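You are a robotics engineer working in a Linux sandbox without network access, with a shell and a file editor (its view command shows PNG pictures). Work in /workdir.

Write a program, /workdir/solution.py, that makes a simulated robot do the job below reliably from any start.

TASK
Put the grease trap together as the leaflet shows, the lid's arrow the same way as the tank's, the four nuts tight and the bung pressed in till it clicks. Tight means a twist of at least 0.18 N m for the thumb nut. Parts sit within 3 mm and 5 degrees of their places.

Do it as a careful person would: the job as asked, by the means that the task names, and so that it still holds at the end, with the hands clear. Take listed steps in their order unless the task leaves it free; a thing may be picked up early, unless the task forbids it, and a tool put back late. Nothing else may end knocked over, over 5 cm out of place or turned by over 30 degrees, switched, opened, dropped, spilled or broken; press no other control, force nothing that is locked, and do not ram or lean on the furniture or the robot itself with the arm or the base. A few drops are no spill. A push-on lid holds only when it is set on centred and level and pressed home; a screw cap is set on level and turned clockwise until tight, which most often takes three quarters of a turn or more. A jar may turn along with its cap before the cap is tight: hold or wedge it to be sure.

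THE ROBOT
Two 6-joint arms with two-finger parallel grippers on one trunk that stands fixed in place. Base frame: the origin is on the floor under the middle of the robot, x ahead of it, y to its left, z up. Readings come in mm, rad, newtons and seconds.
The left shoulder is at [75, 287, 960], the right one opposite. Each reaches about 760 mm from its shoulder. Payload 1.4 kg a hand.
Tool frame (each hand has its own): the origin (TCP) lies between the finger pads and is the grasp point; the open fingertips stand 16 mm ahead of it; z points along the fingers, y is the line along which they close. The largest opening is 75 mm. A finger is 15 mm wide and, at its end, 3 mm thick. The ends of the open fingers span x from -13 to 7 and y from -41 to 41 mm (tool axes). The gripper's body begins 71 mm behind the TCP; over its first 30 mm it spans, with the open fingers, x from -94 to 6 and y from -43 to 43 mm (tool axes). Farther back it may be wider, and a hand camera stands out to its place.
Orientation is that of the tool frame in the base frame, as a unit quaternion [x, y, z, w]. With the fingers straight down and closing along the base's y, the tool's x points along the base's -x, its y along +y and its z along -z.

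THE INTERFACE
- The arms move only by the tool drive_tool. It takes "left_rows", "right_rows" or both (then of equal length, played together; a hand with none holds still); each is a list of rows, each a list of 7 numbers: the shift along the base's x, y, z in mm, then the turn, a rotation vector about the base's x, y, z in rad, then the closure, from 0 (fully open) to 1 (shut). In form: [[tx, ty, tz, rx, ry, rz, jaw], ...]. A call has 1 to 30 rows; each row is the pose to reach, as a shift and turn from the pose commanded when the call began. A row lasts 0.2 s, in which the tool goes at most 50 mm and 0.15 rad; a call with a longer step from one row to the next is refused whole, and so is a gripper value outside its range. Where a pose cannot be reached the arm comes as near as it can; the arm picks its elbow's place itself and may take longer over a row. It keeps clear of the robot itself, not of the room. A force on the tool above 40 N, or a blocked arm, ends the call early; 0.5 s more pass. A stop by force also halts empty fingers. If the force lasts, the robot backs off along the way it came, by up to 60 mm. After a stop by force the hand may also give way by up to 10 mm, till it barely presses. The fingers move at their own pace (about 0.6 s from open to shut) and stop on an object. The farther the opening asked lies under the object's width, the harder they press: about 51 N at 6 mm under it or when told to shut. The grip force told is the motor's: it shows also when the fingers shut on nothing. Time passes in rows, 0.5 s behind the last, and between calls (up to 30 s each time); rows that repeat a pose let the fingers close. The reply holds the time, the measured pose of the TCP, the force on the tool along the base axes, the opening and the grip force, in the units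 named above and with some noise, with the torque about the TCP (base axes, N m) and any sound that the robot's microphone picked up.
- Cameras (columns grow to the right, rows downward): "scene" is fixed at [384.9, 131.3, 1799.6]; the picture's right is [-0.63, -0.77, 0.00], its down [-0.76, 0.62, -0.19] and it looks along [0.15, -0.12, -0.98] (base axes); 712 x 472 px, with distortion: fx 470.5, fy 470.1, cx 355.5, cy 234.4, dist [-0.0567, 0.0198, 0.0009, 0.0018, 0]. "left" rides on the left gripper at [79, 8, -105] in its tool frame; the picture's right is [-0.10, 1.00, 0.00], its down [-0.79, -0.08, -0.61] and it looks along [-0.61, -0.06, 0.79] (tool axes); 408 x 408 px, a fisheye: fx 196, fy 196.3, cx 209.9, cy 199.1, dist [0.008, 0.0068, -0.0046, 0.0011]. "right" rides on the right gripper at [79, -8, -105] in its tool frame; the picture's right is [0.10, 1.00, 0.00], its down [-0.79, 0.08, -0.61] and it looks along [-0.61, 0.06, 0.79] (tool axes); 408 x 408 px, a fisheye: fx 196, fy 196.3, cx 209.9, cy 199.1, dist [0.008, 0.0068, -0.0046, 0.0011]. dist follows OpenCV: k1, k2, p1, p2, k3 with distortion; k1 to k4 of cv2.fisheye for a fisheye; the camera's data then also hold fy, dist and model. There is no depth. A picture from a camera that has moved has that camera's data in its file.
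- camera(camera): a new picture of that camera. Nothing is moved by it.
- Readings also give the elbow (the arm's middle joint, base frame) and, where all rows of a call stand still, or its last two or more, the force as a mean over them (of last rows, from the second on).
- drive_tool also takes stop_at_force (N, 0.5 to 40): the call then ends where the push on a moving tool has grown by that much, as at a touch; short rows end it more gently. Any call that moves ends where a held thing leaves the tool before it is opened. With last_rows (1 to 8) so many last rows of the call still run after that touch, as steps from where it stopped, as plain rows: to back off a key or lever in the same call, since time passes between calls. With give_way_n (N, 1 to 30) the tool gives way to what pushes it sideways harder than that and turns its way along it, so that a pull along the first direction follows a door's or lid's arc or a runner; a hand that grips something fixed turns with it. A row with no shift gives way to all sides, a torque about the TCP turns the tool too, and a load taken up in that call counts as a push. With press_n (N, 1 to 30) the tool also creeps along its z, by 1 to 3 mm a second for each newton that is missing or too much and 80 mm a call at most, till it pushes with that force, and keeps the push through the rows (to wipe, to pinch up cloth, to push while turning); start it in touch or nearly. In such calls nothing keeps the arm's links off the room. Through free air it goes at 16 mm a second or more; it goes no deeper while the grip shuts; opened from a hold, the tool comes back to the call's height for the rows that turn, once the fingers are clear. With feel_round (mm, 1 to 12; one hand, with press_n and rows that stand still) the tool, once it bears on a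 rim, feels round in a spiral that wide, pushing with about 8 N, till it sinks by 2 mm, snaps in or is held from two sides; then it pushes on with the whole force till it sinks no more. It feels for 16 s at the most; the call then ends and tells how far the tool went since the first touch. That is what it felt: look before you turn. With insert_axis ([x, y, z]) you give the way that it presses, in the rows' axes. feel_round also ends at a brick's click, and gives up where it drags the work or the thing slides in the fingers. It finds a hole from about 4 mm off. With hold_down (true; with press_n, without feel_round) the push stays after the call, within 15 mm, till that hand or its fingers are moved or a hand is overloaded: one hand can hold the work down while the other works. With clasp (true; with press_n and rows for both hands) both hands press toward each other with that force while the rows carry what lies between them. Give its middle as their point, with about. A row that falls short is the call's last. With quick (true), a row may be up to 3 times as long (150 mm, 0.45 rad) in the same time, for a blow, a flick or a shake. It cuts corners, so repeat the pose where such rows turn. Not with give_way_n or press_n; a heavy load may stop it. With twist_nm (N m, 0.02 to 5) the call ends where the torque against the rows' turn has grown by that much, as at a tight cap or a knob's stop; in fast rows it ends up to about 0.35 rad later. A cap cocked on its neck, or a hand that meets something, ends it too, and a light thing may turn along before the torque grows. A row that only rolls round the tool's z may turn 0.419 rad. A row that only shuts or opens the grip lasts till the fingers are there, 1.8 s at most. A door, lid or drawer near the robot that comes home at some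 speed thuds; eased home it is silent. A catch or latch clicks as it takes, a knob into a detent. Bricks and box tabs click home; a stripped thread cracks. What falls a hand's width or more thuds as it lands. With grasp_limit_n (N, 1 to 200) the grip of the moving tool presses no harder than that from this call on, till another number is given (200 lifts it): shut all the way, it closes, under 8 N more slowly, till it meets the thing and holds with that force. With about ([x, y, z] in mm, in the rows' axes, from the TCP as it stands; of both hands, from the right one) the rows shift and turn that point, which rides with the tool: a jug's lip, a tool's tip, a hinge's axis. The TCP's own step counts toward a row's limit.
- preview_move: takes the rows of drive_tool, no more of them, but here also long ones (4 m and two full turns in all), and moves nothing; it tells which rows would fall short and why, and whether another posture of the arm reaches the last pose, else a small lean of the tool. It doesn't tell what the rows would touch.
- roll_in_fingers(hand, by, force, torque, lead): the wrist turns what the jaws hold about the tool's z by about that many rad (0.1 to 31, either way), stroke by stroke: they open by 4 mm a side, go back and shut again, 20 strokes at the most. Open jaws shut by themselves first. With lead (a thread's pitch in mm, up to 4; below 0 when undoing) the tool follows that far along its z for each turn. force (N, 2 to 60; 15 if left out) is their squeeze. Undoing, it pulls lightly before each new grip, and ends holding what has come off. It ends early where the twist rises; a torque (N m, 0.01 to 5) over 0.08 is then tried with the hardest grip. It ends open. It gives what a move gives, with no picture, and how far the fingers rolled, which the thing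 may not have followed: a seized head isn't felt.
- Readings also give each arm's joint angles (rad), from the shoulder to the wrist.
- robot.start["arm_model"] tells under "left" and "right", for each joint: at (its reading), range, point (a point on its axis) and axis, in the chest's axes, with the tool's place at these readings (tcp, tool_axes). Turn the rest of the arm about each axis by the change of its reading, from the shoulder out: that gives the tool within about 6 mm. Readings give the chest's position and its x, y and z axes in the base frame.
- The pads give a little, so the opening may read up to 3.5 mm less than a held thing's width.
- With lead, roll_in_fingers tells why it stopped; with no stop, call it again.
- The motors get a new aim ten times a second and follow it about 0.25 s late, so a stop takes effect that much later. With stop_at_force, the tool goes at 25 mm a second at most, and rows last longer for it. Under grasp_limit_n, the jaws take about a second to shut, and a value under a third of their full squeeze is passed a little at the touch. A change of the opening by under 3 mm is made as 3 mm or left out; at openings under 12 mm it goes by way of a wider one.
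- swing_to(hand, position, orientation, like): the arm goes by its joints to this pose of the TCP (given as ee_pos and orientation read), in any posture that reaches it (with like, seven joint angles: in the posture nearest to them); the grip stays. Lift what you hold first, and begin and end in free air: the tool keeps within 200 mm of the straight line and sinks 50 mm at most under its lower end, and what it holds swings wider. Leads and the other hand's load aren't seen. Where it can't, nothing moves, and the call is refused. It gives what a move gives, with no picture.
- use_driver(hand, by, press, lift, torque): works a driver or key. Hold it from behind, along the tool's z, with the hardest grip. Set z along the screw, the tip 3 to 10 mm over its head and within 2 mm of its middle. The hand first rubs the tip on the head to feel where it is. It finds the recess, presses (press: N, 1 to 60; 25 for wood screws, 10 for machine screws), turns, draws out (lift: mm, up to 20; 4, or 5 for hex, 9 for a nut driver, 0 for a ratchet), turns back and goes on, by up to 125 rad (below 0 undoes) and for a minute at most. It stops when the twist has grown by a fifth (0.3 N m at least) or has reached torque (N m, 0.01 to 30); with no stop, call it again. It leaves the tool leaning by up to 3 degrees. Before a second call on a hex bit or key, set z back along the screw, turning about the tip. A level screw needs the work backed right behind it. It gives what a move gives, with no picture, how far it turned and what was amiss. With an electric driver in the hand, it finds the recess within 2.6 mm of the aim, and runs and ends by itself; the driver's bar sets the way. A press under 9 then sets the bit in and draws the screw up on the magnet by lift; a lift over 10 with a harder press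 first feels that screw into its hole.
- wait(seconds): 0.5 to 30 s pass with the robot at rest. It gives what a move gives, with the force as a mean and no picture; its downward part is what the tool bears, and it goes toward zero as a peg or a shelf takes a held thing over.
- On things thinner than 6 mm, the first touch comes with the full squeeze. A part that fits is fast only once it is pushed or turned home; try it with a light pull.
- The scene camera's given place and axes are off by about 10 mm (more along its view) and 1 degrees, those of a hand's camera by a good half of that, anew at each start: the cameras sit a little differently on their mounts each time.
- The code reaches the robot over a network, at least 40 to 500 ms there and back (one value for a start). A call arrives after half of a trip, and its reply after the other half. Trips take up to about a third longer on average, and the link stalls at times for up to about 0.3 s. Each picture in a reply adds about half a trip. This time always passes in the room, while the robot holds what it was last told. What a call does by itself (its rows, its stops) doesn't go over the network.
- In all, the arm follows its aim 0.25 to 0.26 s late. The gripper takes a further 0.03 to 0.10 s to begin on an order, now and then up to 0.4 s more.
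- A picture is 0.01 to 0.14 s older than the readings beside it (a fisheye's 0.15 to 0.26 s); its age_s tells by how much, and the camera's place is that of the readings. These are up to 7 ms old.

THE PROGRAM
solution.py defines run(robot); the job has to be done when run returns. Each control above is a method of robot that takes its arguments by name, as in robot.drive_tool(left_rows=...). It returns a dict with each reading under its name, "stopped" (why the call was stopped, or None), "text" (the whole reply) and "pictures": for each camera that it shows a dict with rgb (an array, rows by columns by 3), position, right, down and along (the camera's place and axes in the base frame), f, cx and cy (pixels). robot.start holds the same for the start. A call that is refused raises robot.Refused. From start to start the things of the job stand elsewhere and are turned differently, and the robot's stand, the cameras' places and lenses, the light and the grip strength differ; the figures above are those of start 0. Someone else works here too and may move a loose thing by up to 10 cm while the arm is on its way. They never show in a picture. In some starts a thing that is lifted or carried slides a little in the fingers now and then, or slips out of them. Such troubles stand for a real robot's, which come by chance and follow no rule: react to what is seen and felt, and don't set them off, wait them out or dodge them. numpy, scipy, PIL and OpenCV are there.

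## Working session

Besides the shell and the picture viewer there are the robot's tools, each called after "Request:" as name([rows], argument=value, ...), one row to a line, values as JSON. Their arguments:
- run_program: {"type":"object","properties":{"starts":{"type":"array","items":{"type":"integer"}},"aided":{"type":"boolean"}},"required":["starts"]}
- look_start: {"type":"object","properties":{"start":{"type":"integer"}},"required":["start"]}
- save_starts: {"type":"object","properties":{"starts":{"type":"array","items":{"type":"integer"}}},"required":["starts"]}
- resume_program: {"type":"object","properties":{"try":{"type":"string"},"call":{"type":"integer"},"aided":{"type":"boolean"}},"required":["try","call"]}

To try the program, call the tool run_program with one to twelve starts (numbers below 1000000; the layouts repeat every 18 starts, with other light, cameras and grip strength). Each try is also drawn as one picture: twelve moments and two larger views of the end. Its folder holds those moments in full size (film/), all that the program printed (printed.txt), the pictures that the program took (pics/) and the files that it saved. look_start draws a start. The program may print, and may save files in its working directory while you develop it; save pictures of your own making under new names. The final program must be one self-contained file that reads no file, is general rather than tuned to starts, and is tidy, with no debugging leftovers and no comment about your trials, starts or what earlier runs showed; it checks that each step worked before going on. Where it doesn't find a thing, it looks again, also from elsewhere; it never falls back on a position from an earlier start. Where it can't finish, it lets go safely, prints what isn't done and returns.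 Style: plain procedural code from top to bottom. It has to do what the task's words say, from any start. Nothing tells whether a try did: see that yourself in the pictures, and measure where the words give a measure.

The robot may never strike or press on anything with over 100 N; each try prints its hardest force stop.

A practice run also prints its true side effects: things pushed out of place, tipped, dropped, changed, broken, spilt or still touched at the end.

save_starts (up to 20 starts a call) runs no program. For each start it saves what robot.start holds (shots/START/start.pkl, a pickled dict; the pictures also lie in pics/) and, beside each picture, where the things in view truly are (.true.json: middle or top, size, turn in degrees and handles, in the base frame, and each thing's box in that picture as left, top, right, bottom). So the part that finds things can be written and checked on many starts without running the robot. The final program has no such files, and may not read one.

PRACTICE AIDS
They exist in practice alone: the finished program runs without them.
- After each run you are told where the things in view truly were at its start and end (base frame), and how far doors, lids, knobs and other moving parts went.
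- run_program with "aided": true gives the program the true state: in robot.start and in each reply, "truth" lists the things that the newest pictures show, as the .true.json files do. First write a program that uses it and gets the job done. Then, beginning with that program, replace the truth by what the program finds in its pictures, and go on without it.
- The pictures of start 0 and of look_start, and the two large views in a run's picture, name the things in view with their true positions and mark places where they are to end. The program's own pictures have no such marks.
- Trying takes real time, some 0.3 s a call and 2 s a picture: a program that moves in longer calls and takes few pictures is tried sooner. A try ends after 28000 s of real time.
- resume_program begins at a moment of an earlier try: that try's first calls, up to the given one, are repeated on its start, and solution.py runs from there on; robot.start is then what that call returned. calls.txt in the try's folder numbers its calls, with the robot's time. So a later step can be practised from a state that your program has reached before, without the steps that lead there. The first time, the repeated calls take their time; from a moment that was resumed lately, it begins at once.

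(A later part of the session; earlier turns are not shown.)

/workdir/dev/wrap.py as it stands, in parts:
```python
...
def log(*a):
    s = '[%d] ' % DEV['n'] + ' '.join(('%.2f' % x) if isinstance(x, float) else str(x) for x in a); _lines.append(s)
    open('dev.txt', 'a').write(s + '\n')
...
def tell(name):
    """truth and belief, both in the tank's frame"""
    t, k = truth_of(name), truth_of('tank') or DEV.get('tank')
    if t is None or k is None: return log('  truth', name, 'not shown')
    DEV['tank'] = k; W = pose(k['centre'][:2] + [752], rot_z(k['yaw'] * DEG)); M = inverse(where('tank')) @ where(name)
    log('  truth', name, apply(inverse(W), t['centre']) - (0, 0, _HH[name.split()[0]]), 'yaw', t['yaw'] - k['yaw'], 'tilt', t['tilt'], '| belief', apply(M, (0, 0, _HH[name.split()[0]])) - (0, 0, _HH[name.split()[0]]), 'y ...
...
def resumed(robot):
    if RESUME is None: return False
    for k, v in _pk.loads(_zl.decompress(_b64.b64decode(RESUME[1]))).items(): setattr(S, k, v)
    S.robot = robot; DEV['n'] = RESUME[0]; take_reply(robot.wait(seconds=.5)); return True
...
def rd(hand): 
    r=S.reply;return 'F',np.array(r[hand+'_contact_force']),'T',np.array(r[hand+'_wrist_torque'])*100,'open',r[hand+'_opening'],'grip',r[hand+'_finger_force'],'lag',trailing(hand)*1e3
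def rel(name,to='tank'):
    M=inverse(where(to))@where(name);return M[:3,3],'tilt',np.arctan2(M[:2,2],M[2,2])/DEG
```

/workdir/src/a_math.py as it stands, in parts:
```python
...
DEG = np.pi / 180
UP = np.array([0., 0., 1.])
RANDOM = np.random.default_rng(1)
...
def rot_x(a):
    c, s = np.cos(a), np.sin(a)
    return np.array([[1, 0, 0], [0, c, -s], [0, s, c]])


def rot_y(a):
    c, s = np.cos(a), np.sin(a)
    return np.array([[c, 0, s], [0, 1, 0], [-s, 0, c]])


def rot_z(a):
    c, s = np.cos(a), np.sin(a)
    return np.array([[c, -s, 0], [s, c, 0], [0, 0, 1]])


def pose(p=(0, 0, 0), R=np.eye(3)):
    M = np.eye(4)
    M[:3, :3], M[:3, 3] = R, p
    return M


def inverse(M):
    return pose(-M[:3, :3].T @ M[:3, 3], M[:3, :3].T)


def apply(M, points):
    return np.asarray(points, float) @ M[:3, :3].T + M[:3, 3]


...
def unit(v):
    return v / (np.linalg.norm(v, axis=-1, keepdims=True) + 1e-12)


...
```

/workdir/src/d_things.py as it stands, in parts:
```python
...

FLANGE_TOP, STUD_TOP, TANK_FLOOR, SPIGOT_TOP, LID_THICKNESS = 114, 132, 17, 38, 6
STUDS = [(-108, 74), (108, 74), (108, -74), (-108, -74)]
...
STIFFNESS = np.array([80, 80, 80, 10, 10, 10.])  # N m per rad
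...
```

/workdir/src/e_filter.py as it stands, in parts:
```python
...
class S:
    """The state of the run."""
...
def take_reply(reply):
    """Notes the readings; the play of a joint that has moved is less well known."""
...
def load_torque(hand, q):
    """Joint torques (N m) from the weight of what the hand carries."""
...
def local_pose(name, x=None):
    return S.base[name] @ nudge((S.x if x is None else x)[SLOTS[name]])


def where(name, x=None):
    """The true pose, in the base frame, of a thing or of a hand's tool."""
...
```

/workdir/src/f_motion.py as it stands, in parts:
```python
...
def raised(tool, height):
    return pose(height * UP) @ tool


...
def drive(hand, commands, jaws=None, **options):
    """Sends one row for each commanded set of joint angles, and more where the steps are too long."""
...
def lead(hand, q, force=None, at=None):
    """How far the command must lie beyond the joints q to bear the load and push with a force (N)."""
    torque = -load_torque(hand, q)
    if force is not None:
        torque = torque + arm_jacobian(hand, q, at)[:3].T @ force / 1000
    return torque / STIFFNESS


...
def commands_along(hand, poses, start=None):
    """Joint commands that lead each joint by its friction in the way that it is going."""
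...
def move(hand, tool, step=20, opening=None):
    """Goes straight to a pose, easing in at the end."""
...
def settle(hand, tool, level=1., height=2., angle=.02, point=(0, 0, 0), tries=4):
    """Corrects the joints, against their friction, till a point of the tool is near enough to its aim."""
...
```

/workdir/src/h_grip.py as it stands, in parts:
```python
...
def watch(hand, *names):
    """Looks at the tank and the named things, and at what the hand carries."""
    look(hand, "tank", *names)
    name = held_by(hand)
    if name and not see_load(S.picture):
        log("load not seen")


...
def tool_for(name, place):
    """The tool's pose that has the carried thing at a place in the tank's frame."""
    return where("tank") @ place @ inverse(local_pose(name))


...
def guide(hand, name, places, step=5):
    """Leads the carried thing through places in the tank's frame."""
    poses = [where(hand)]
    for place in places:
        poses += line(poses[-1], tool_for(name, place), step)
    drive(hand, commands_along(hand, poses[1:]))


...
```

```bash
cd /workdir && cat src/h_grip.py src/i_steps.py dev/wrap.py dev/p1.py dev/n1.py dev/n2.py dev/common.py build.py lib.py show.py
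```

```text
# ---------------------------------------------------------------- taking and leaving

ALL_ROUND, BOTH_WAYS = np.arange(0, 360, 10) * DEG, (0, np.pi)
PAD = np.array([2., 0, 10])  # the middle of the pads' ends, in the tool's frame
HARDEST = 200


def grip_at(point, tilt, bearing=0.):
    """The tool's pose that has the pads' ends at a point, fingers tilted toward the bearing."""
    return pose(point, tool_axes(bearing, tilt)) @ pose(-PAD)


def tipped(grip, angle):
    """The grip leaned sideways, about the level line through the pads' ends."""
    point, axis = apply(grip, PAD), np.cross(grip[:3, 1], UP)
    return nudge(np.r_[point, axis * angle]) @ pose(-point) @ grip


def ease(hand, tool, points, scene, rise):
    """How well the hand gets to a pose from above; negative if it hardly does."""
    reach = min(reach_margin(hand, tool), reach_margin(hand, raised(tool, rise)) + 5)
    if reach < -10:
        return reach - 100
    room = min(distance(apply(raised(tool, height), points), scene) for height in (0, 25, 50, 80))
    q = true_joints(hand, tool)[0]
    return (min(reach, 22) + min(4 * (room - 5), 0) + .15 * min(room, 20)
            - 2 * abs(q[4] - np.pi / 2) - abs(q[5]))


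def choose_grip(name, styles, turns, goal, openings, rise, leans=(0,)):
    """Picks the hand and the style of grip that suit both where the thing is and where it is to go.

    Gives the score, the hand, the lean for taking, and the tool's pose on the thing for taking and leaving."""
    scene, start, end = obstacles(name), where(name), where("tank") @ goal
    wide, narrow = (np.vstack([fingers_at(opening), BODY_POINTS]) for opening in openings)
    options = []
    for hand in HANDS:
        for style, cost in styles:
            grips = [pose(R=rot_z(turn)) @ style for turn in turns]
            leave = max((ease(hand, end @ grip, narrow, scene, rise), k) for k, grip in enumerate(grips))
            take = max((ease(hand, start @ tipped(grip, lean), wide, scene, 20) - 1.5 * abs(lean) / DEG, k, lean)
                       for k, grip in enumerate(grips) for lean in leans) if leave[0] > -60 else (-99, 0, 0)
            low, high = sorted((take[0], leave[0]))
            options.append((low + .3 * high - cost, hand, take[2], grips[take[1]], grips[leave[1]]))
    return max(options, key=lambda option: option[0])


def park(hand):
    bearing = .5 * SIDE[hand]
    travel(hand, pose(shoulder(hand) + rot_z(bearing) @ (250, 0, 60), tool_axes(bearing, 0)))


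def use(hand):
    """Takes the other hand out of the way and lets this one get its bearings."""
    other = HANDS[hand == "left"]
    if S.working != hand and np.linalg.norm((where(other)[:3, 3] - where("tank")[:3, 3])[:2]) < 520:
        park(other)
    S.working = hand
    if hand not in S.oriented:
        for k, spot in enumerate([(-40 * SIDE[hand], -130, 290), (40, -60, 240)]):
            spot = apply(where("tank"), spot)
            tool = pose(spot, tool_axes(heading(spot - shoulder(hand)) - .5 * k * SIDE[hand], 25 * DEG))
            travel(hand, leaned_into_reach(hand, tool), FULL_OPENING)
            picture = snapshot(hand)
            if not S.oriented and not k:
                see(picture, "board", kit_shape(), skip=SHAPES)
            for name in S.parent:
                see(picture, name)
            see_fingers(picture)
        S.oriented.append(hand)


def see_load(picture):
    """Checks that the carried thing lies in the fingers as before, and notes it if it has slid."""
    name, before = held_by(picture["camera"]), S.cov.copy()
    loosen(name, (3, .2, 3, .3 * DEG, 4 * DEG, .3 * DEG), inverse(local_pose(name)) @ pose(PAD))
    fit, seen, H = try_fit(picture, name)
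    if fit and fit["match"] > .55:
        moved = np.sqrt(np.mean((fit["samples"]["jacobian"] @ between(seen, fit["pose"])) ** 2))
        log("  load", name, fit["count"], float(fit["match"]), "moved", float(moved), between(seen, fit["pose"]) * (1, 1, 1, 57, 57, 57))
        if moved > .7:
            absorb(picture["camera"], name, fit, seen, H)
            return True
    S.cov = before
    return bool(fit and fit["match"] > .55)


def watch(hand, *names):
    """Looks at the tank and the named things, and at what the hand carries."""
    look(hand, "tank", *names)
    name = held_by(hand)
    if name and not see_load(S.picture):
        log("load not seen")


def take(name, plan, opening, width, hover):
    """Grips a thing, lifts it a little and notes how it lies between the fingers."""
    _, hand, lean, grip, leave = plan
    use(hand)
    for height in (hover + 30, hover, 0):
        tool = raised(where(name) @ tipped(grip, lean), height)
        if height > hover:
            travel(hand, leaned_into_reach(hand, tool), opening)
        else:
            move(hand, tool, 10)
        found = look(hand, "board", "tank", name)
        tell(name)
        if height <= hover:
            settle(hand, raised(where(name) @ tipped(grip, lean), height), 2 if height else 1, 4 if height else 1.5)
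    look(hand, "board", "tank", name)
    lies = inverse(where(hand)) @ where(name) @ tipped(grip, lean)
    log("lies", between(np.eye(4), lies) * (1, 1, 1, 57, 57, 57))
    set_jaws(hand, 0, 9 if lean else HARDEST)
    log("shut", *rd(hand))
    lies = pose(lies[:3, 3] * (1, 0, 1), rot_y(turn_vector(lies[:3, :3])[1]))
    put(name, hand, where(hand) @ lies @ inverse(leave), np.zeros(6))
    loosen(name, (.7, .3, .7, .5 * DEG, .7 * DEG, .5 * DEG), leave @ pose(PAD))
    move(hand, leaned_into_reach(hand, raised(where(hand), 28)), 6)
    if lean:
        set_jaws(hand, 0, HARDEST)
    log("lifted", *rd(hand))
    if not -4 < S.opening[hand] - width < 3:
        raise Trouble(f"the {name} is not in the fingers")
    look(hand, "board", "tank", name)
    tell(name)
    return hand


def tool_for(name, place):
    """The tool's pose that has the carried thing at a place in the tank's frame."""
    return where("tank") @ place @ inverse(local_pose(name))


def off(name, place):
    """How far a thing is from a place in the tank's frame, as a nudge."""
    return between(where("tank") @ place, where(name))


def line_up(hand, name, place, level, angle, *names):
    """Carries the thing over a place, lowers it there, and corrects it by sight."""
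    travel(hand, leaned_into_reach(hand, tool_for(name, raised(place, 18))))
    watch(hand, *names)
    move(hand, tool_for(name, place), 7)
    for _ in range(4):
        watch(hand, *names)
        tell(name)
        aim, point = tool_for(name, place), local_pose(name)[:3, 3]
        if (np.array(miss(hand, aim, point)) <= (1.2 * level, 3.5, 1.2 * angle)).all():
            break
        settle(hand, aim, level, 3, angle, point)


def guide(hand, name, places, step=5):
    """Leads the carried thing through places in the tank's frame."""
    poses = [where(hand)]
    for place in places:
        poses += line(poses[-1], tool_for(name, place), step)
    drive(hand, commands_along(hand, poses[1:]))


def leave_thing(hand, name, opening, rise=35):
    """Lets go of the thing where it is, draws the hand up and looks at it."""
    lies, tool = inverse(where("tank")) @ where(name), where(hand)
    put(name, "tank", where("tank") @ lies, (1, 1, 1.5, 1 * DEG, 1 * DEG, .7 * DEG))
    drive(hand, [wanted_joints(hand, tool)] * 3, [S.jaw[hand], closure(opening), closure(opening)])
    move(hand, leaned_into_reach(hand, raised(tool, rise)), 7)
    found = look(hand, "tank", name)[name]
    tell(name)
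    return found


# ---------------------------------------------------------------- the steps of the leaflet

def fit_plate(name):
    height, goal = PLATE_HEIGHT[name], pose((SLOT_X[name], 0, TANK_FLOOR))
    styles = [(grip_at((0, y, height - 15), tilt * DEG, 90 * DEG), .05 * (tilt - y))
              for tilt in range(10, 56, 5) for y in (0, -15, -30)]
    plan = choose_grip(name, styles, BOTH_WAYS, goal, (22, 14), 105, np.arange(-15, 16, 3) * DEG)
    log(name, plan[:3], apply(plan[3], PAD), np.arccos(-plan[3][2, 2]) / DEG)
    hand = take(name, plan, 22, 3, 32)

    def corner_at(y, z, slant):
        return pose((SLOT_X[name], y, z), rot_x(slant * DEG)) @ pose((0, 60.8, 0))

    line_up(hand, name, corner_at(-57, FLANGE_TOP + 5, 6), .8, .012)
    checkpoint("over " + name)
    guide(hand, name, [corner_at(-57, FLANGE_TOP - 6, 6), corner_at(-63, FLANGE_TOP - 7, 6),
                       corner_at(-63, FLANGE_TOP - 14, 0), corner_at(-61, FLANGE_TOP - 28, 0)], 4)
    watch(hand); tell(name); log(*rd(hand))
    guide(hand, name, [raised(goal, -3)], 8)
    watch(hand); tell(name); log(*rd(hand))
    leave_thing(hand, name, 14)


def fit_strainer():
    name, goal = "strainer", pose((STRAINER_X, 0, TANK_FLOOR), rot_z(90 * DEG))
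    styles = [(grip_at((0, 0, 86.5), tilt * DEG), .05 * tilt) for tilt in range(0, 56, 5)]
    plan = choose_grip(name, styles, BOTH_WAYS, goal, (66, 51), 105)
    log(name, plan[:3], apply(plan[3], PAD), np.arccos(-plan[3][2, 2]) / DEG)
    hand = take(name, plan, 66, 51, 22)
    line_up(hand, name, raised(goal, 103), 1, .015)
    checkpoint("over " + name)
    guide(hand, name, [raised(goal, 10)], 8)
    watch(hand); tell(name); log(*rd(hand))
    settle(hand, tool_for(name, raised(goal, 8)), .8, 3, .015, local_pose(name)[:3, 3])
    guide(hand, name, [raised(goal, -3)], 5)
    watch(hand); tell(name); log(*rd(hand))
    leave_thing(hand, name, 55)


def fit_pipe():
    name, goal = "pipe", pose((SPIGOT_X, 0, TANK_FLOOR))
    styles = [(grip_at((0, 0, z), tilt * DEG), .05 * tilt + .3 * (z - 68)) for tilt in range(0, 56, 5) for z in (68, 72)]
    plan = choose_grip(name, styles, ALL_ROUND, goal, (44, 34), 105)
    log(name, plan[:3], apply(plan[3], PAD), np.arccos(-plan[3][2, 2]) / DEG)
    hand = take(name, plan, 44, 28, 26)
    travel(hand, leaned_into_reach(hand, tool_for(name, raised(goal, 108))))
    watch(hand); tell(name)
    guide(hand, name, [raised(goal, 100), raised(goal, 28)], 8)
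    for _ in range(2):
        watch(hand); tell(name)
        settle(hand, tool_for(name, raised(goal, 26)), .5, 3, .02, local_pose(name)[:3, 3])
    watch(hand); tell(name)
    checkpoint("over " + name)
    for h in (14, -3):
        guide(hand, name, [raised(goal, h)], 4)
        watch(hand); tell(name); log(*rd(hand))
    checkpoint("on " + name)
    leave_thing(hand, name, 35)


def fit_lid():
    name, goal = "lid", pose((0, 0, FLANGE_TOP))
    styles = [(grip_at((x, 0, 16), tilt * DEG), .05 * tilt - .2 * x) for tilt in range(0, 61, 5) for x in (0, -12, -24)]
    plan = choose_grip(name, styles, (0,), goal, (34, 34), 30)
    log(name, plan[:3], apply(plan[3], PAD), np.arccos(-plan[3][2, 2]) / DEG)
    hand = take(name, plan, 34, 14.6, 30)
    checkpoint("lid lifted")
    line_up(hand, name, raised(goal, 24), .6, .006)
    checkpoint("over " + name)
    for h in (12, -3):
        guide(hand, name, [raised(goal, h)], 4)
        watch(hand); tell(name); log(*rd(hand))
    leave_thing(hand, name, 34)


# ================================================================ development harness (not in the final program)
import pickle as _pk, time as _time, copy as _copy, traceback as _tb, base64 as _b64, zlib as _zl
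np.set_printoptions(precision=1, suppress=True, linewidth=220)
DEV = dict(n=0, truth=None, pics=[], calls=[], t0=_time.time())
def _state(): return _copy.deepcopy({k: v for k, v in vars(S).items() if not k.startswith('__') and k not in ('robot', 'picture', 'reply')})
class _Proxy:
    def __init__(s, r): s.r = r; s.start = r.start; s.Refused = r.Refused
    def __getattr__(s, name):
        f = getattr(s.r, name)
        def call(**k):
            out = f(**k); DEV['n'] += 1
            if out.get('truth') and name == 'camera': DEV['truth'] = out['truth']
            if name == 'camera':
                DEV['pics'].append(dict(n=DEV['n'], cam=k['camera'], pic={a: b for a, b in out['pictures'][k['camera']].items() if a != 'rgb'}, png=cv2.imencode('.png', out['pictures'][k['camera']]['rgb'])[1], state=_state(), truth=out.get('truth'), fits=[], note=DEV.get('note')))
            else:
                DEV['calls'].append(dict(n=DEV['n'], name=name, k=k, out={a: b for a, b in out.items() if a not in ('pictures', 'truth')}, note=DEV.get('note')))
                for l in out['text'].split('\n'):
                    if not any(l.startswith(p) for p in ('time_s', 'left_', 'right_', 'chest', 'left joints allow', 'right joints allow')) and l.strip(): log('!!', l[:260])
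            return out
        return call
_lines = []
def log(*a):
    s = '[%d] ' % DEV['n'] + ' '.join(('%.2f' % x) if isinstance(x, float) else str(x) for x in a); _lines.append(s)
    open('dev.txt', 'a').write(s + '\n')
_tf0 = try_fit
def try_fit(picture, name, *a, **k):
    fit, seen, H = _tf0(picture, name, *a, **k)
    if DEV['pics']: DEV['pics'][-1]['fits'].append(dict(name=name, seen=seen, **({k: fit[k] for k in ('pose', 'match', 'count', 'matches', 'information', 'score')} | {'uv': fit['samples']['uv']} if fit else {})))
    return fit, seen, H
_see0 = see
def see(picture, name, *a, **k):
    before = inverse(camera_at(picture['camera'])) @ where(name)
    r = _see0(picture, name, *a, **k)
    f = DEV['pics'][-1]['fits'][-1] if DEV['pics'] and DEV['pics'][-1]['fits'] else {}
    log('  see', picture['camera'], name, r, *((f['count'], float(f['match'])) if 'count' in f else ()), between(before, inverse(camera_at(picture['camera'])) @ where(name)) * [1, 1, 1, 57.3, 57.3, 57.3])
    return r
_TN = dict(tank='tank', screen='screen', baffle='baffle', weir='weir', strainer='strainer', pipe='pipe', lid='lid', bung='bung', nut='nut')
_HH = dict(tank=66, screen=45, baffle=46, weir=36, strainer=46, pipe=40, lid=16, bung=12.5, nut=9)
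def truth_of(name):
    key = name.split()[0]; c = [t for t in DEV['truth'] or [] if key in t['name'] and 'leaflet' not in t['name']]
    if not c: return None
    p = apply(where(name), (0, 0, _HH[key]))
    return min(c, key=lambda t: np.linalg.norm(np.array(t['centre']) - p))
def tell(name):
    """truth and belief, both in the tank's frame"""
    t, k = truth_of(name), truth_of('tank') or DEV.get('tank')
    if t is None or k is None: return log('  truth', name, 'not shown')
    DEV['tank'] = k; W = pose(k['centre'][:2] + [752], rot_z(k['yaw'] * DEG)); M = inverse(where('tank')) @ where(name)
    log('  truth', name, apply(inverse(W), t['centre']) - (0, 0, _HH[name.split()[0]]), 'yaw', t['yaw'] - k['yaw'], 'tilt', t['tilt'], '| belief', apply(M, (0, 0, _HH[name.split()[0]])) - (0, 0, _HH[name.split()[0]]), 'yaw %.1f tilt %.1f' % (heading(M[:3, 0]) / DEG, np.arccos(min(M[2, 2], 1)) / DEG))
def checkpoint(label):
    DEV['note'] = label; log('== ' + label, 't=%.0f real=%.0f' % (S.reply['time_s'], _time.time() - DEV['t0']))
    _pk.dump(_state(), open('ck_%d.pkl' % DEV['n'], 'wb'))
RESUME = None
def resumed(robot):
    if RESUME is None: return False
    for k, v in _pk.loads(_zl.decompress(_b64.b64decode(RESUME[1]))).items(): setattr(S, k, v)
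    S.robot = robot; DEV['n'] = RESUME[0]; take_reply(robot.wait(seconds=.5)); return True
def _dev_run(main):
    def run(robot):
        robot = _Proxy(robot); DEV['truth'] = robot.start.get('truth')
        try: main(robot)
        except BaseException as e:
            log('EXC', _tb.format_exc()[-1500:]); print('EXC', repr(e))
        log('end real=%.0f' % (_time.time() - DEV['t0']))
        _pk.dump(dict(pics=DEV['pics'], calls=DEV['calls']), open('log.pkl', 'wb'))
    return run
def rd(hand): 
    r=S.reply;return 'F',np.array(r[hand+'_contact_force']),'T',np.array(r[hand+'_wrist_torque'])*100,'open',r[hand+'_opening'],'grip',r[hand+'_finger_force'],'lag',trailing(hand)*1e3
def rel(name,to='tank'):
    M=inverse(where(to))@where(name);return M[:3,3],'tilt',np.arctan2(M[:2,2],M[2,2])/DEG
def run(robot):
    if not resumed(robot): find_board(begin(robot))
    for name in SLOT_X:
        fit_plate(name);checkpoint('done '+name)
    fit_strainer();checkpoint('done strainer')
    fit_pipe();checkpoint('done pipe')
    fit_lid();checkpoint('done lid')
def rd(hand): 
    r=S.reply;return 'F',np.array(r[hand+'_contact_force']),'T',np.array(r[hand+'_wrist_torque'])*100,'open',r[hand+'_opening'],'grip',r[hand+'_finger_force'],'lag',trailing(hand)*1e3
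def rel(name,to='tank'):
    M=inverse(where(to))@where(name);return M[:3,3],'tilt',np.arctan2(M[:2,2],M[2,2])/DEG
def run(robot):
    name='nut 4';stud=pose((108,-74,STUD_TOP))
    if not resumed(robot):
        find_board(begin(robot))
        styles=[(grip_at((0,0,10),t*DEG),t*.1) for t in (0,10)]
        hand,take,leave=choose_grip(name,styles,ALL_ROUND,where('tank')@stud,40,20);S.plan=hand,take,leave
        log(hand,take,leave)
        use(hand)
        for h in (70,25,0):
            T=raised(where(name)@take,h)
            travel(hand,T,40) if h==70 else move(hand,T,10)
            look(hand,'tank','board',name,'bung','nut 3');T=raised(where(name)@take,h)
            if h<70: log('settle',settle(hand,T),np.array(miss(hand,T)))
        look(hand,'tank','board',name)
        log('close',close_on(hand,name,take,26,40),*rd(hand))
        look(hand,name,'tank');log(inverse(where(hand))@where(name))
        move(hand,raised(where(hand),30),10);look(hand,name,'tank');log(*rd(hand))
        put(name,hand,where(name)@take@inverse(leave),(.3,.3,.3,.01,.01,.01))
        goal=lambda h:raised(where('tank')@stud,h)@inverse(local_pose(name))
        travel(hand,goal(20));look(hand,name,'tank');tell(name)
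        move(hand,goal(5),6);look(hand,name,'tank');settle(hand,goal(5),.5);look(hand,name,'tank');tell(name);log(*rel(name))
        checkpoint('hover')
    hand,take,leave=S.plan
    goal=lambda h:raised(where('tank')@stud,h)@inverse(local_pose(name))
    for h in (1,-3,-7,-11,-15):
        drive(hand,commands_along(hand,[goal(h)]));look(hand,name,'tank');log(h,*rel(name),*rd(hand));tell(name)
    checkpoint('down')
    for i in range(3):
        r=robot.roll_in_fingers(hand=hand,by=12,lead=1.5,force=20,torque=.25);take_reply(r);snapshot(hand);tell(name);log(*rd(hand),(inverse(where('tank'))@where(hand))[:3,3])
def run(robot):
    name='nut 4';resumed(robot);hand='left'
    z=125
    put(name,'tank',where('tank')@pose((108,-74,z)),(.2,.2,1,.002,.002,.002))
    b0=heading(where(name)[:3,3]-shoulder(hand))-heading(where('tank')[:3,0])
    G=lambda b,dz=0:where('tank')@pose((108,-74,z+dz))@grip_at((0,0,11),0,b0+b)
    b=heading(-(inverse(where('tank'))@where(hand))[:3,0])-b0;log('b',b)
    for i in range(9):
        poses=[G(x) for x in np.linspace(b,-1.7,int((b+1.7)/.12)+2)[1:]]
        drive(hand,[q+lead(hand,q,-UP*2) for q in commands_along(hand,poses)]);look(hand,'tank');tell(name);log('turned',*rd(hand),np.array(miss(hand,G(-1.7))))
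        t=truth_of(name);z=t['centre'][2]-9-752
        drive(hand,[wanted_joints(hand,G(-1.7))]*2,[S.jaw[hand],closure(44)]);set_jaws(hand,44);b=1.7
        drive(hand,commands_along(hand,[G(x) for x in np.linspace(-1.7,1.7,28)[1:]]));look(hand,'tank');log('back',np.array(miss(hand,G(b))));tell(name)
        settle(hand,G(b),1.5,2,.03);set_jaws(hand,0,15);log('shut',*rd(hand))
        checkpoint('s%d'%i)
def rd(hand): 
    r=S.reply;return 'F',np.array(r[hand+'_contact_force']),'T',np.array(r[hand+'_wrist_torque'])*100,'open',r[hand+'_opening'],'grip',r[hand+'_finger_force'],'lag',trailing(hand)*1e3
def rel(name,to='tank'):
    M=inverse(where(to))@where(name);return M[:3,3],'tilt',np.arctan2(M[:2,2],M[2,2])/DEG
"""build.py final | build.py dev/x.py [run call]"""
import sys,glob,base64,zlib
src=''.join(open(f).read() for f in sorted(glob.glob('/workdir/src/[a-z]_*.py')))
if sys.argv[1]!='final':
    src+=open('/workdir/dev/wrap.py').read()+open(sys.argv[1]).read()
    if len(sys.argv)>2:
        d=glob.glob('/workdir/runs/%s*'%sys.argv[2])[0];print(d)
        src+='\nRESUME=(%d,%r)\n'%(int(sys.argv[3]),base64.b64encode(zlib.compress(open(d+'/ck_%s.pkl'%sys.argv[3],'rb').read())).decode())
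    src+='\nrun=_dev_run(run)\n'
open('/workdir/solution.py','w').write(src);compile(src,'s','exec')
import glob as _g, sys as _s
for _f in sorted(_g.glob('/workdir/src/[a-y]_*.py')): exec(compile(open(_f).read(),_f,'exec'))
from tl import load,sheet,rundir
def draw(pic,items,s=2,gamma=.75,crop=None):
    im=cv2.resize((255*(pic['rgb']/255.)**gamma).astype(np.uint8),None,fx=s,fy=s,interpolation=cv2.INTER_CUBIC)
    for uv,col in items:
        for i,p in enumerate(uv):
            c=col if isinstance(col,tuple) else ((0,255,0) if col[i]>.5 else (255,0,0))
            cv2.circle(im,tuple(int(v*16) for v in (p+.5)*s-.5),10 if s<4 else 16,c,-1,cv2.LINE_AA,4)
    if crop: im=im[crop[1]*s:(crop[1]+crop[3])*s,crop[0]*s:(crop[0]+crop[2])*s]
    return im
def truth_pose(l,name,k=0,z=752.):
    t=[t for t in l['truth'] if name in t['name']][k]
    return pose(t['centre'][:2]+[z],rot_z(t['yaw']*DEG))
def adj(M):
    R,p=M[:3,:3],M[:3,3];A=np.zeros((6,6));A[:3,:3]=A[3:,3:]=R;A[:3,3:]=np.cross(p,R.T).T;return A
def ortho(pic,M,o,ex,ey,w,h,s):
    a,b=np.meshgrid(np.arange(0,w,1/s),np.arange(0,h,1/s))
    P=np.array(o)+a[...,None]*np.array(ex)+b[...,None]*np.array(ey)
    uv=project(pic,apply(M,P)).astype(np.float32)
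    return cv2.remap(pic['rgb'],uv[...,0],uv[...,1],cv2.INTER_CUBIC)
import pickle
from tl import plot
def logof(d): return pickle.load(open(_g.glob('/workdir/runs/%s*'%d)[0]+'/log.pkl','rb'))
def restore(p):
    for k,v in pickle.loads(pickle.dumps(p['state'])).items(): setattr(S,k,v)
    pic=dict(p['pic']);pic['rgb']=cv2.imdecode(p['png'],1);pic['camera']=p['cam'];return pic
class _Fake:
    def __init__(s,n): s.start=pickle.load(open('/workdir/shots/%d/start.pkl'%n,'rb'))
LAY=pickle.load(open('/workdir/lay.pkl','rb'))
def ideal(n):
    global see_fingers
    f=see_fingers;see_fingers=lambda p:None
    begin(_Fake(n));see_fingers=f
    put('board',None,LAY[n]@inverse(BOARD_PLACE['tank']))
    for name,place in BOARD_PLACE.items(): put(name,'board',where('board')@place)
    S.table=740
"""show.py run n1 n2 ... [crop=x,y,w,h] [s=2] [raw=1]"""
from lib import *
import sys
L=logof(sys.argv[1]);ns=[int(a) for a in sys.argv[2:] if '=' not in a];o=dict(a.split('=') for a in sys.argv[2:] if '=' in a)
crop=eval(o['crop']) if 'crop' in o else None;s=int(o.get('s',1 if crop is None else 3));ims=[];lab=[]
for p in L['pics']:
    if p['n'] in ns or not ns:
        pic=restore(p);ims.append(draw(pic,[] if 'raw' in o else [(f['uv'],f['matches']) for f in p['fits'] if 'uv' in f],s,crop=crop));lab.append(p['n'])
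sheet(ims,int(o.get('cols',min(len(ims),max(1,1700//ims[0].shape[1])))),labels=lab)
```

```bash
cd /workdir && sed -i 's/LID_THICKNESS = 114, 132, 17, 38, 6/LID_THICKNESS = 114, 132, 18, 38, 6/' src/d_things.py && grep -n "TANK_FLOOR, SPIGOT_TOP, LID" src/d_things.py && tail -50 runs/016_start11/dev.txt | cut -c1-260 && ls runs/016_start11
```

```text
5:FLANGE_TOP, STUD_TOP, TANK_FLOOR, SPIGOT_TOP, LID_THICKNESS = 114, 132, 18, 38, 6
[160]   see left nut 1 None [0. 0. 0. 0. 0. 0.]
[160]   see left nut 2 None [0. 0. 0. 0. 0. 0.]
[160]   see left nut 3 True 24 0.90 [ 0.2 -0.3  0.2 -0.   0.   0. ]
[160]   see left nut 4 True 25 0.88 [ 0.3 -0.1  0.1 -0.  -0.   0. ]
[160]   see left left True 128 0.85 [ 0.   0.   0.1  0.1 -0.   0.1]
[162]   see left board True 99 0.89 [ 4.8  0.3 -2.1 -0.4 -0.3  0.2]
[162]   see left tank True 261 0.79 [-2.1  1.2 -2.7  0.4  0.3 -0.2]
[162]   see left lid True 324 0.88 [-1.2  2.   3.1  1.   0.2  0.2]
[162]   truth lid [-261.6  -43.4    0. ] yaw 90.00 tilt 0 | belief [-263.4  -42.4   -0.1] yaw 90.0 tilt 0.1
[164]   see left board True 94 0.90 [ 2.1 -0.7  0.3  0.  -0.2 -0.2]
[164]   see left tank True 166 0.84 [-1.1 -0.2 -0.7  0.1  0.  -0.1]
[164]   see left lid True 320 0.88 [-0.9  0.6  1.5  0.2  0.1  0.1]
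[164]   truth lid [-261.6  -43.4    0. ] yaw 90.00 tilt 0 | belief [-263.6  -43.     0.4] yaw 90.1 tilt 0.2
[168]   see left board True 73 0.90 [ 0.  -0.2 -0.1 -0.  -0.  -0. ]
[168]   see left tank True 121 0.83 [-0.5  0.2 -0.4  0.1  0.  -0.1]
[168]   see left lid True 296 0.86 [-0.3  0.2  0.7  0.1  0.1  0. ]
[168]   truth lid [-261.6  -43.4    0. ] yaw 90.00 tilt 0 | belief [-263.5  -43.2    0.7] yaw 90.2 tilt 0.2
[171]   see left board True 72 0.84 [-0.5 -1.5 -0.4 -0.2  0.1  0. ]
[171]   see left tank True 122 0.86 [-0.   0.  -0.3  0.1  0.  -0.1]
[171]   see left lid True 297 0.87 [ 0.4 -0.3  0.2 -0.1 -0.1 -0. ]
[171] lies [ 0.6  0.5 -0.7 -0.1  0.2  0. ]
[172] shut F [ 0.8 -0.1  0.9] T [ 2. -5.  1.] open 15.60 grip 55.90 lag [  4.2 -10.4  -8.    6.7   2.3   3.1]
[173] lifted F [ 1.  -1.  -5.5] T [ 1. -2.  2.] open 15.60 grip 56.20 lag [  2.2 -11.5 -10.9  13.6   1.    2.4]
[174]   see left board None [0. 0. 0. 0. 0. 0.]
[174]   see left tank True 174 0.83 [-0.4  1.3  0.2  0.2  0.   0. ]
[174]   see left lid True 294 0.81 [-0.4 -0.2 -0.9  0.   0.2 -0.2]
[174]   truth lid [-260.5  -41.4   29. ] yaw 90.00 tilt 0 | belief [-263.2  -41.9   29.8] yaw 90.3 tilt 0.1
[174] == lid lifted t=257 real=198
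[176]   see left tank None [0. 0. 0. 0. 0. 0.]
[176]   load lid 303 0.74 moved 4.67 [-0.1 -0.1 -4.9  0.1 -0.7  0. ]
[178]   see left tank None [0. 0. 0. 0. 0. 0.]
[178]   load lid 303 0.73 moved 0.10 [ 0.1 -0.1 -0.   0.  -0.   0. ]
[178]   truth lid [  2.   -0.1 137. ] yaw 0.00 tilt 1 | belief [  0.7  -0.  138.4] yaw -0.2 tilt 0.5
[182]   see left tank None [0. 0. 0. 0. 0. 0.]
[182]   load lid 302 0.74 moved 0.11 [ 0.  -0.   0.  -0.  -0.1 -0. ]
[182]   truth lid [  1.   -0.1 135. ] yaw 0.00 tilt 0 | belief [  0.5   0.  136.9] yaw -0.1 tilt 0.2
[182] == over lid t=269 real=207
[184]   see left tank None [0. 0. 0. 0. 0. 0.]
[184]   load lid 298 0.69 moved 0.54 [-0.3 -0.1  0.1 -0.2  0.5 -0. ]
[184]   truth lid [  3.1   1.8 132. ] yaw 0.00 tilt 0 | belief [  2.5   0.5 133.7] yaw -0.4 tilt 0.7
[184] F [ 7.4 -5.1  3.7] T [30. 36.  3.] open 15.60 grip 56.20 lag [ -0.9   5.7  36.2 -23.1   5.2   0.9]
[186]   see left tank None [0. 0. 0. 0. 0. 0.]
[186]   load lid 302 0.69 moved 1.80 [-0.8 -0.3  0.3 -0.8  1.4 -0.1]
[186]   truth lid [  3.1   1.8 132. ] yaw 0.00 tilt 0 | belief [  1.4   1.5 132.9] yaw 0.0 tilt 0.5
[186] F [ 2.4 -1.5  7.6] T [ 30.  31. -14.] open 15.60 grip 56.10 lag [ -3.2  44.5  39.1 -31.2  10.6   5.8]
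[189]   see left tank None [0. 0. 0. 0. 0. 0.]
[189]   see left lid True 329 0.77 [ 0.1  0.   0.1  0.2  0.1 -0.1]
[189]   truth lid [  3.1   1.8 132. ] yaw 0.00 tilt 0 | belief [  1.4   1.5 132.9] yaw -0.1 tilt 0.7
[189] == done lid t=278 real=215
[189] end real=215
calls.txt
ck_120.pkl
ck_129.pkl
ck_148.pkl
ck_152.pkl
ck_155.pkl
ck_174.pkl
ck_182.pkl
ck_189.pkl
ck_39.pkl
ck_46.pkl
ck_64.pkl
ck_71.pkl
ck_91.pkl
ck_98.pkl
dev.txt
film
film.png
log.pkl
pics
printed.txt
solution.py
```

```bash
cd /workdir && cat > dev/l1.py <<'EOF'
def run(robot):
    resumed(robot); hand='left'; name='lid'
    log(*rel(name), *rd(hand))
    r=robot.drive_tool(left_rows=[[0,0,0,0,0,0,1]]*5, press_n=8, feel_round=5, insert_axis=[0,0,-1]); take_reply(r)
    log(*rel(name), *rd(hand)); watch(hand); tell(name); log('t', r['time_s'])
    r=robot.drive_tool(left_rows=[[0,0,0,0,0,0,1]]*5, press_n=8, feel_round=5, insert_axis=[0,0,-1]); take_reply(r)
    log(*rel(name), *rd(hand)); watch(hand); tell(name); log('t', r['time_s'])
EOF
python3 build.py dev/l1.py 016_start11 182
```

```text
/workdir/runs/016_start11
```

Request:
resume_program(try="016_start11", call=182, aided=true)

```text
start 11: the program ran to its end; ended at 307 s after 5 calls; force stops 0; side effects: gt lid is still touched; picture: runs/017_start11/film.png
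truly, at the start (base frame, mm): grease trap tank middle [445.0, -15.0, 818.0], turned -87.0 degrees; perforated screen middle [486.0, -303.0, 797.0], turned -87.0 degrees; arched baffle middle [480.0, -204.0, 798.0], turned -87.0 degrees; low weir middle [483.0, -254.0, 788.0], turned -87.0 degrees; crumb strainer middle [341.0, -237.0, 798.0], turned 3.0 degrees; outlet pipe middle [347.0, -346.0, 792.0], turned -87.0 degrees; trap lid middle [388.0, 244.0, 768.0], turned 3.0 degrees; thumb nut middle [291.0, 101.0, 761.0], turned -87.0 degrees; thumb nut middle [295.0, 41.0, 761.0], turned -87.0 degrees; thumb nut middle [298.0, -19.0, 761.0], turned -87.0 degrees; thumb nut middle [302.0, -79.0, 761.0], turned -87.0 degrees; inspection bung middle [305.0, -139.0, 765.0], turned -87.0 degrees; white parts board middle [403.0, -18.0, 754.0], turned -87.0 degrees
truly, at the end (base frame, mm): grease trap tank middle [445.0, -15.0, 818.0], turned -87.0 degrees; outlet pipe middle [450.0, -100.0, 810.0], turned 4.0 degrees; trap lid middle [446.0, -16.0, 881.0], turned -87.0 degrees; thumb nut middle [291.0, 101.0, 761.0], turned -87.0 degrees; thumb nut middle [295.0, 41.0, 761.0], turned -87.0 degrees; thumb nut middle [298.0, -19.0, 761.0], turned -87.0 degrees; thumb nut middle [302.0, -79.0, 761.0], turned -87.0 degrees; inspection bung middle [305.0, -139.0, 765.0], turned -87.0 degrees; white parts board middle [403.0, -18.0, 754.0], turned -87.0 degrees; grease trap leaflet middle [767.0, 1.0, 873.0], turned -97.0 degrees
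truly, parts that move: pizza box left front ear turns from 90 (shut) to 0 (open) degrees: -0 at the start, -0 to -0 on the way, -0 at the end
```

```bash
cd /workdir && cat runs/017_start11/dev.txt | cut -c1-330
```

```text
[183] [  0.4   0.4 136.7] tilt [-0.2 -0. ] F [-3.7  1.9 -3.9] T [ 2. -8.  4.] open 15.60 grip 56.60 lag [ -3.7  13.9 -11.6  11.   -2.   -7.8]
[184] !! the left tool went since the first touch: [-1.7, 1.9, -20.1]
[184] !! stopped in row 5 (left hand): it sank and bears again, or is held from two sides; the commanded pose is now the measured one
[184] [ -0.3   2.3 113.5] tilt [-4.1 -0.5] F [ 4.9 -3.6  3.9] T [53. 24. -1.] open 15.60 grip 55.60 lag [  13.5   76.  -225.8  216.1   53.3   -6.6]
[185]   see left tank True 92 0.69 [-1.1 -4.2  0.2 -0.7  0.   0.3]
[185]   load lid 292 0.70 moved 4.54 [-2.1  0.   1.4 -0.2  4.2  0.1]
[185]   truth lid [  1.   -0.1 113. ] yaw 0.00 tilt 0 | belief [ -1.5   4.9 114.5] yaw 0.2 tilt 1.0
[185] t 288.40
[186] !! the left tool went since the first touch: [0.7, -0.4, -0.7]
[186] [  1.7   3.8 111.8] tilt [-1.3  0.1] F [-4.3  7.6 10.1] T [-64. -49. -24.] open 15.60 grip 56.10 lag [  19.1   68.7 -228.4  225.    86.7   -5.9]
[187]   see left tank True 35 0.83 [-0.7  1.1  0.   0.   0.   0.3]
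[187]   load lid 281 0.74 moved 2.07 [-0.4  0.4  0.5  1.1  1.5  0.1]
[187]   truth lid [  1.1   0.9 113. ] yaw 0.00 tilt 0 | belief [  2.    2.9 112.3] yaw -0.4 tilt 0.9
[187] t 306.50
[187] end real=171
```

```bash
cd /workdir && cat > dev/l1.py <<'EOF'
def run(robot):
    resumed(robot); hand='left'; name='lid'
    for dx,dy,yaw in [(2.5,0,.6),(-2,2,-.6),(0,-3,0),(-2,-2,1.)]:
        place=pose((dx,dy,STUD_TOP+3),rot_z(yaw*DEG))
        move(hand,tool_for(name,place),7);watch(hand);settle(hand,tool_for(name,place),.6,2,.004,local_pose(name)[:3,3]);watch(hand);log('-----',dx,dy,yaw);tell(name)
        t=S.reply['time_s']
        r=robot.drive_tool(left_rows=[[0,0,0,0,0,0,1]]*5, press_n=5, feel_round=6, insert_axis=[0,0,-1]); 
        if r['stopped']: S.aim.pop(hand)
        take_reply(r)
        log(*rel(name), *rd(hand)); watch(hand); tell(name); log('t', r['time_s']-t)
        if not r['stopped']:
            r=robot.swing_to(hand=hand,position=list(np.array(r['left_ee_pos'])+(0,0,5)),orientation=r['left_orientation']);S.aim.pop(hand);take_reply(r)
        move(hand,raised(where(hand),35),7);watch(hand);tell(name)
EOF
python3 build.py dev/l1.py 016_start11 182
```

```text
/workdir/runs/016_start11
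```

Request:
resume_program(try="016_start11", call=182, aided=true)

```text
start 11: the program ran to its end; ended at 375 s after 46 calls; force stops 0; side effects: gt lid is still touched; picture: runs/018_start11/film.png
truly, at the start (base frame, mm): grease trap tank middle [445.0, -15.0, 818.0], turned -87.0 degrees; perforated screen middle [486.0, -303.0, 797.0], turned -87.0 degrees; arched baffle middle [480.0, -204.0, 798.0], turned -87.0 degrees; low weir middle [483.0, -254.0, 788.0], turned -87.0 degrees; crumb strainer middle [341.0, -237.0, 798.0], turned 3.0 degrees; outlet pipe middle [347.0, -346.0, 792.0], turned -87.0 degrees; trap lid middle [388.0, 244.0, 768.0], turned 3.0 degrees; thumb nut middle [291.0, 101.0, 761.0], turned -87.0 degrees; thumb nut middle [295.0, 41.0, 761.0], turned -87.0 degrees; thumb nut middle [298.0, -19.0, 761.0], turned -87.0 degrees; thumb nut middle [302.0, -79.0, 761.0], turned -87.0 degrees; inspection bung middle [305.0, -139.0, 765.0], turned -87.0 degrees; white parts board middle [403.0, -18.0, 754.0], turned -87.0 degrees
truly, at the end (base frame, mm): grease trap tank middle [445.0, -15.0, 818.0], turned -87.0 degrees; perforated screen middle [444.0, 20.0, 815.0], turned -87.0 degrees; arched baffle middle [446.0, -25.0, 816.0], turned -87.0 degrees; low weir middle [448.0, -70.0, 806.0], turned -87.0 degrees; crumb strainer middle [442.0, 56.0, 816.0], turned -87.0 degrees; outlet pipe middle [450.0, -100.0, 810.0], turned 4.0 degrees; trap lid middle [447.0, -17.0, 915.0], turned -87.0 degrees; thumb nut middle [291.0, 101.0, 761.0], turned -87.0 degrees; thumb nut middle [295.0, 41.0, 761.0], turned -87.0 degrees; thumb nut middle [298.0, -19.0, 761.0], turned -87.0 degrees; thumb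 nut middle [302.0, -79.0, 761.0], turned -87.0 degrees; inspection bung middle [305.0, -139.0, 765.0], turned -87.0 degrees; white parts board middle [403.0, -18.0, 754.0], turned -87.0 degrees; grease trap leaflet middle [767.0, 1.0, 873.0], turned -97.0 degrees
```

```bash
cd /workdir && grep -v " see " runs/018_start11/dev.txt | cut -c1-230
```

```text
[185]   load lid 300 0.71 moved 0.10 [-0.1 -0.1  0.  -0.  -0.   0. ]
[190]   load lid 301 0.70 moved 0.11 [-0.  -0.1  0.   0.  -0.1  0. ]
[190] ----- 2.50 0 0.60
[190]   truth lid [  4.    0.8 133. ] yaw 1.00 tilt 0 | belief [  2.2   1.6 134.1] yaw 0.7 tilt 0.1
[191] !! the left tool went since the first touch: [-0.1, 1.5, -1.4]
[191] [ -0.1   2.8 131.2] tilt [-2.2 -0.5] F [-6.3  2.5  3.9] T [-15. -32.   2.] open 15.60 grip 56.10 lag [  9.7  30.9 -92.2  96.5  33.    6.2]
[192]   load lid 298 0.73 moved 2.34 [-1.1 -0.2  0.3 -0.1  2.4 -0.2]
[192]   truth lid [  2.   -0.1 132. ] yaw 1.00 tilt 0 | belief [ -1.1   2.6 131.5] yaw 1.1 tilt 0.4
[192] t 18.60
[195]   load lid 299 0.73 moved 0.15 [ 0.2 -0.1 -0.1  0.  -0.  -0. ]
[195]   truth lid [  3.    0.8 173. ] yaw 1.00 tilt 0 | belief [  0.5   1.2 174.6] yaw 0.8 tilt 0.6
[197]   load lid 300 0.75 moved 0.09 [ 0.  -0.  -0.   0.  -0.1  0. ]
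[202]   load lid 300 0.74 moved 0.12 [ 0.1 -0.1 -0.1  0.1 -0.   0. ]
[202] ----- -2 2 -0.60
[202]   truth lid [  0.1   2.  133. ] yaw -1.00 tilt 0 | belief [ -2.    1.6 134.2] yaw -1.0 tilt 0.1
[203] !! the left tool went since the first touch: [-0.8, -2.7, -1.9]
[203] [  3.1   2.9 132.8] tilt [-4.4 -3.9] F [ 6.3 -4.7  5.2] T [49. 49. 10.] open 15.60 grip 56.10 lag [   5.5   89.9 -195.2  196.2   31.6   13.9]
[204]   load lid 283 0.73 moved 7.09 [-2.7 -0.4  0.7 -0.6  6.5  0.3]
[204]   truth lid [  2.1   1.9 132. ] yaw -1.00 tilt 3 | belief [  0.9   1.7 133.3] yaw -1.7 tilt 4.1
[204] t 19.40
[207]   load lid 286 0.76 moved 0.12 [-0.1 -0.   0.1  0.   0.   0. ]
[207]   truth lid [  2.2   2.9 173. ] yaw -1.00 tilt 4 | belief [  2.5   1.  173.6] yaw -1.7 tilt 4.1
[209]   load lid 287 0.75 moved 0.10 [ 0.  -0.1 -0.   0.   0.  -0.1]
[214]   load lid 281 0.74 moved 0.17 [-0.1  0.   0.1  0.1 -0.   0. ]
[214] ----- 0 -3 0
[214]   truth lid [  1.7  -6.1 133. ] yaw 0.00 tilt 1 | belief [  0.2  -6.2 134.8] yaw -0.4 tilt 0.5
[215] !! the left tool went since the first touch: [1.5, 2.2, -0.9]
[215] [  2.3  -2.8 132. ] tilt [-2.5 -0.8] F [ 8.3 -2.5  8.2] T [ 32.  71. -33.] open 15.60 grip 55.60 lag [ -0.6  59.2 -74.5  93.7  27.9 -13.8]
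[216]   load lid 277 0.71 moved 3.35 [-1.4 -0.1  0.5 -0.1  2.9 -0.2]
[216]   truth lid [  0.9  -2.  131. ] yaw 1.00 tilt 0 | belief [  1.   -3.1 132.4] yaw 0.7 tilt 0.8
[216] t 18.30
[219]   load lid 279 0.68 moved 0.17 [ 0.1  0.   0.   0.1  0.  -0.1]
[219]   truth lid [  2.   -0.1 173. ] yaw 1.00 tilt 0 | belief [  1.   -0.5 174.6] yaw 0.8 tilt 0.7
[221]   load lid 279 0.72 moved 0.14 [ 0.   0.  -0.1  0.   0.1 -0.1]
[224]   load lid 278 0.72 moved 0.20 [-0.   0.1 -0.   0.1  0.  -0.1]
[224] ----- -2 -2 1.00
[224]   truth lid [ -1.1  -1.9 134. ] yaw 1.00 tilt 0 | belief [ -1.8  -2.2 136.6] yaw 1.0 tilt 0.2
[225] !! the left tool went since the first touch: [2.2, -2.0, -19.2]
[225] !! stopped in row 5 (left hand): it sank and bears again, or is held from two sides; the commanded pose is now the measured one
[225] [  1.3   1.4 114.9] tilt [-1.6 -0.1] F [-0.3  0.3  0.1] T [-24. -23.   7.] open 15.60 grip 56.30 lag [ 0.3 17.3 13.2 20.  18.2  0.9]
[226]   load lid 270 0.73 moved 1.81 [-0.6  0.2  0.1  0.6  1.5  0.1]
[226]   truth lid [  1.1   0.9 113. ] yaw 0.00 tilt 0 | belief [  1.1   0.2 113.9] yaw 0.0 tilt 0.3
[226] t 8.10
[228]   load lid 268 0.68 moved 0.34 [-0.1  0.2  0.3  0.1 -0.3  0.2]
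[228]   truth lid [  2.1   1.9 147. ] yaw 0.00 tilt 0 | belief [  1.3   1.3 147. ] yaw 0.2 tilt 0.5
[228] end real=105
```

```bash
cd /workdir && cat > dev/l2.py <<'EOF'
def jiggle(hand, name, place, spot, force, size, turn=0., rows=28):
    "Rubs a spot of the carried thing to and fro around its place while it presses down."
    tool, at = tool_for(name, place), apply(where("tank") @ place, spot)
    t, phase = np.arange(1, rows + 1), RANDOM.uniform(0, 7)
    reach, angle = size * np.sin(t * np.pi / 4) * np.minimum(1, (rows - t) / 3), phase + .27 * t
    shifts = np.c_[reach * np.cos(angle), reach * np.sin(angle), 0 * t]
    poses = [pose(at + s, rot_z(turn * np.sin(.6 * k) * min(1, (rows - k) / 3))) @ pose(-at) @ tool for k, s in zip(t, shifts)]
    ways = unit(np.diff(shifts, axis=0, prepend=0))
    drive(hand, [q + lead(hand, q, force * (.3 * way - UP), at) + load_torque(hand, q) / STIFFNESS
                 for q, way in zip(commands_along(hand, poses), ways)])
def depths():
    return STUD_TOP - apply(inverse(where("tank")) @ where("lid"), np.c_[STUDS, np.zeros(4)])[:, 2]
def lid_place(corner, depth, slope_x, slope_y):
    spot = np.r_[corner, 0]
    return pose(spot + (STUD_TOP - depth) * UP, rot_y(slope_x * DEG * np.sign(corner[0])) @ rot_x(-slope_y * DEG * np.sign(corner[1]))) @ pose(-spot), spot
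def run(robot):
    resumed(robot); hand='left'; name='lid'
    for dx,dy,yaw in [(0,0,0),(1,1,.6),(-1,1,-.6),(0,-1.5,0),(-1,-1,1.)]:
        E=pose((dx,dy,0),rot_z(yaw*DEG));t0=S.reply['time_s']
        move(hand,tool_for(name,pose((0,32,STUD_TOP+10))),7);watch(hand);tell(name)
        A,B=STUDS[0],STUDS[1]
        place,spot=lid_place(A,-4,1.5,3);place=E@place
        move(hand,tool_for(name,place),7);watch(hand);settle(hand,tool_for(name,place),.7,2,.01,apply(local_pose(name),spot));log('-----',dx,dy,yaw,depths());
        for k in range(8):
            d=depths()
            if d.min()>4: break
            if d[0]<3: place,spot=lid_place(A,0,1.5,3);f=2;size=2.5;turn=0
            elif d[1]<3: place,spot=lid_place(B,0,-1.5,4);f=2;size=2;turn=.005
            else: place,spot=lid_place((0,-74),0,0,-2.5);f=3;size=1.5;turn=.005
            jiggle(hand,name,E@place,spot,f,size,turn);watch(hand);log('depths',depths(),*rel(name),*rd(hand)[-2:]);tell(name)
        log('t', S.reply['time_s']-t0)
        guide(hand,name,[pose((0,0,STUD_TOP-6)),pose((0,0,STUD_TOP+14))]);watch(hand);tell(name)
EOF
python3 build.py dev/l2.py 016_start11 182
```

```text
/workdir/runs/016_start11
```

Request:
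resume_program(try="016_start11", call=182, aided=true)

```text
start 11: the program ran to its end; ended at 471 s after 86 calls; force stops 0; side effects: gt lid is still touched; picture: runs/019_start11/film.png
truly, at the start (base frame, mm): grease trap tank middle [445.0, -15.0, 818.0], turned -87.0 degrees; perforated screen middle [486.0, -303.0, 797.0], turned -87.0 degrees; arched baffle middle [480.0, -204.0, 798.0], turned -87.0 degrees; low weir middle [483.0, -254.0, 788.0], turned -87.0 degrees; crumb strainer middle [341.0, -237.0, 798.0], turned 3.0 degrees; outlet pipe middle [347.0, -346.0, 792.0], turned -87.0 degrees; trap lid middle [388.0, 244.0, 768.0], turned 3.0 degrees; thumb nut middle [291.0, 101.0, 761.0], turned -87.0 degrees; thumb nut middle [295.0, 41.0, 761.0], turned -87.0 degrees; thumb nut middle [298.0, -19.0, 761.0], turned -87.0 degrees; thumb nut middle [302.0, -79.0, 761.0], turned -87.0 degrees; inspection bung middle [305.0, -139.0, 765.0], turned -87.0 degrees; white parts board middle [403.0, -18.0, 754.0], turned -87.0 degrees
truly, at the end (base frame, mm): grease trap tank middle [445.0, -15.0, 818.0], turned -87.0 degrees; perforated screen middle [444.0, 20.0, 815.0], turned -87.0 degrees; arched baffle middle [446.0, -25.0, 816.0], turned -87.0 degrees; low weir middle [448.0, -70.0, 806.0], turned -87.0 degrees; outlet pipe middle [450.0, -100.0, 810.0], turned 4.0 degrees; trap lid middle [446.0, -17.0, 913.0], turned -87.0 degrees; thumb nut middle [291.0, 101.0, 761.0], turned -87.0 degrees; thumb nut middle [295.0, 41.0, 761.0], turned -87.0 degrees; thumb nut middle [298.0, -19.0, 761.0], turned -87.0 degrees; thumb nut middle [302.0, -79.0, 761.0], turned -87.0 degrees; inspection bung middle [305.0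, -139.0, 765.0], turned -87.0 degrees; white parts board middle [403.0, -18.0, 754.0], turned -87.0 degrees; grease trap leaflet middle [767.0, 1.0, 873.0], turned -97.0 degrees
```

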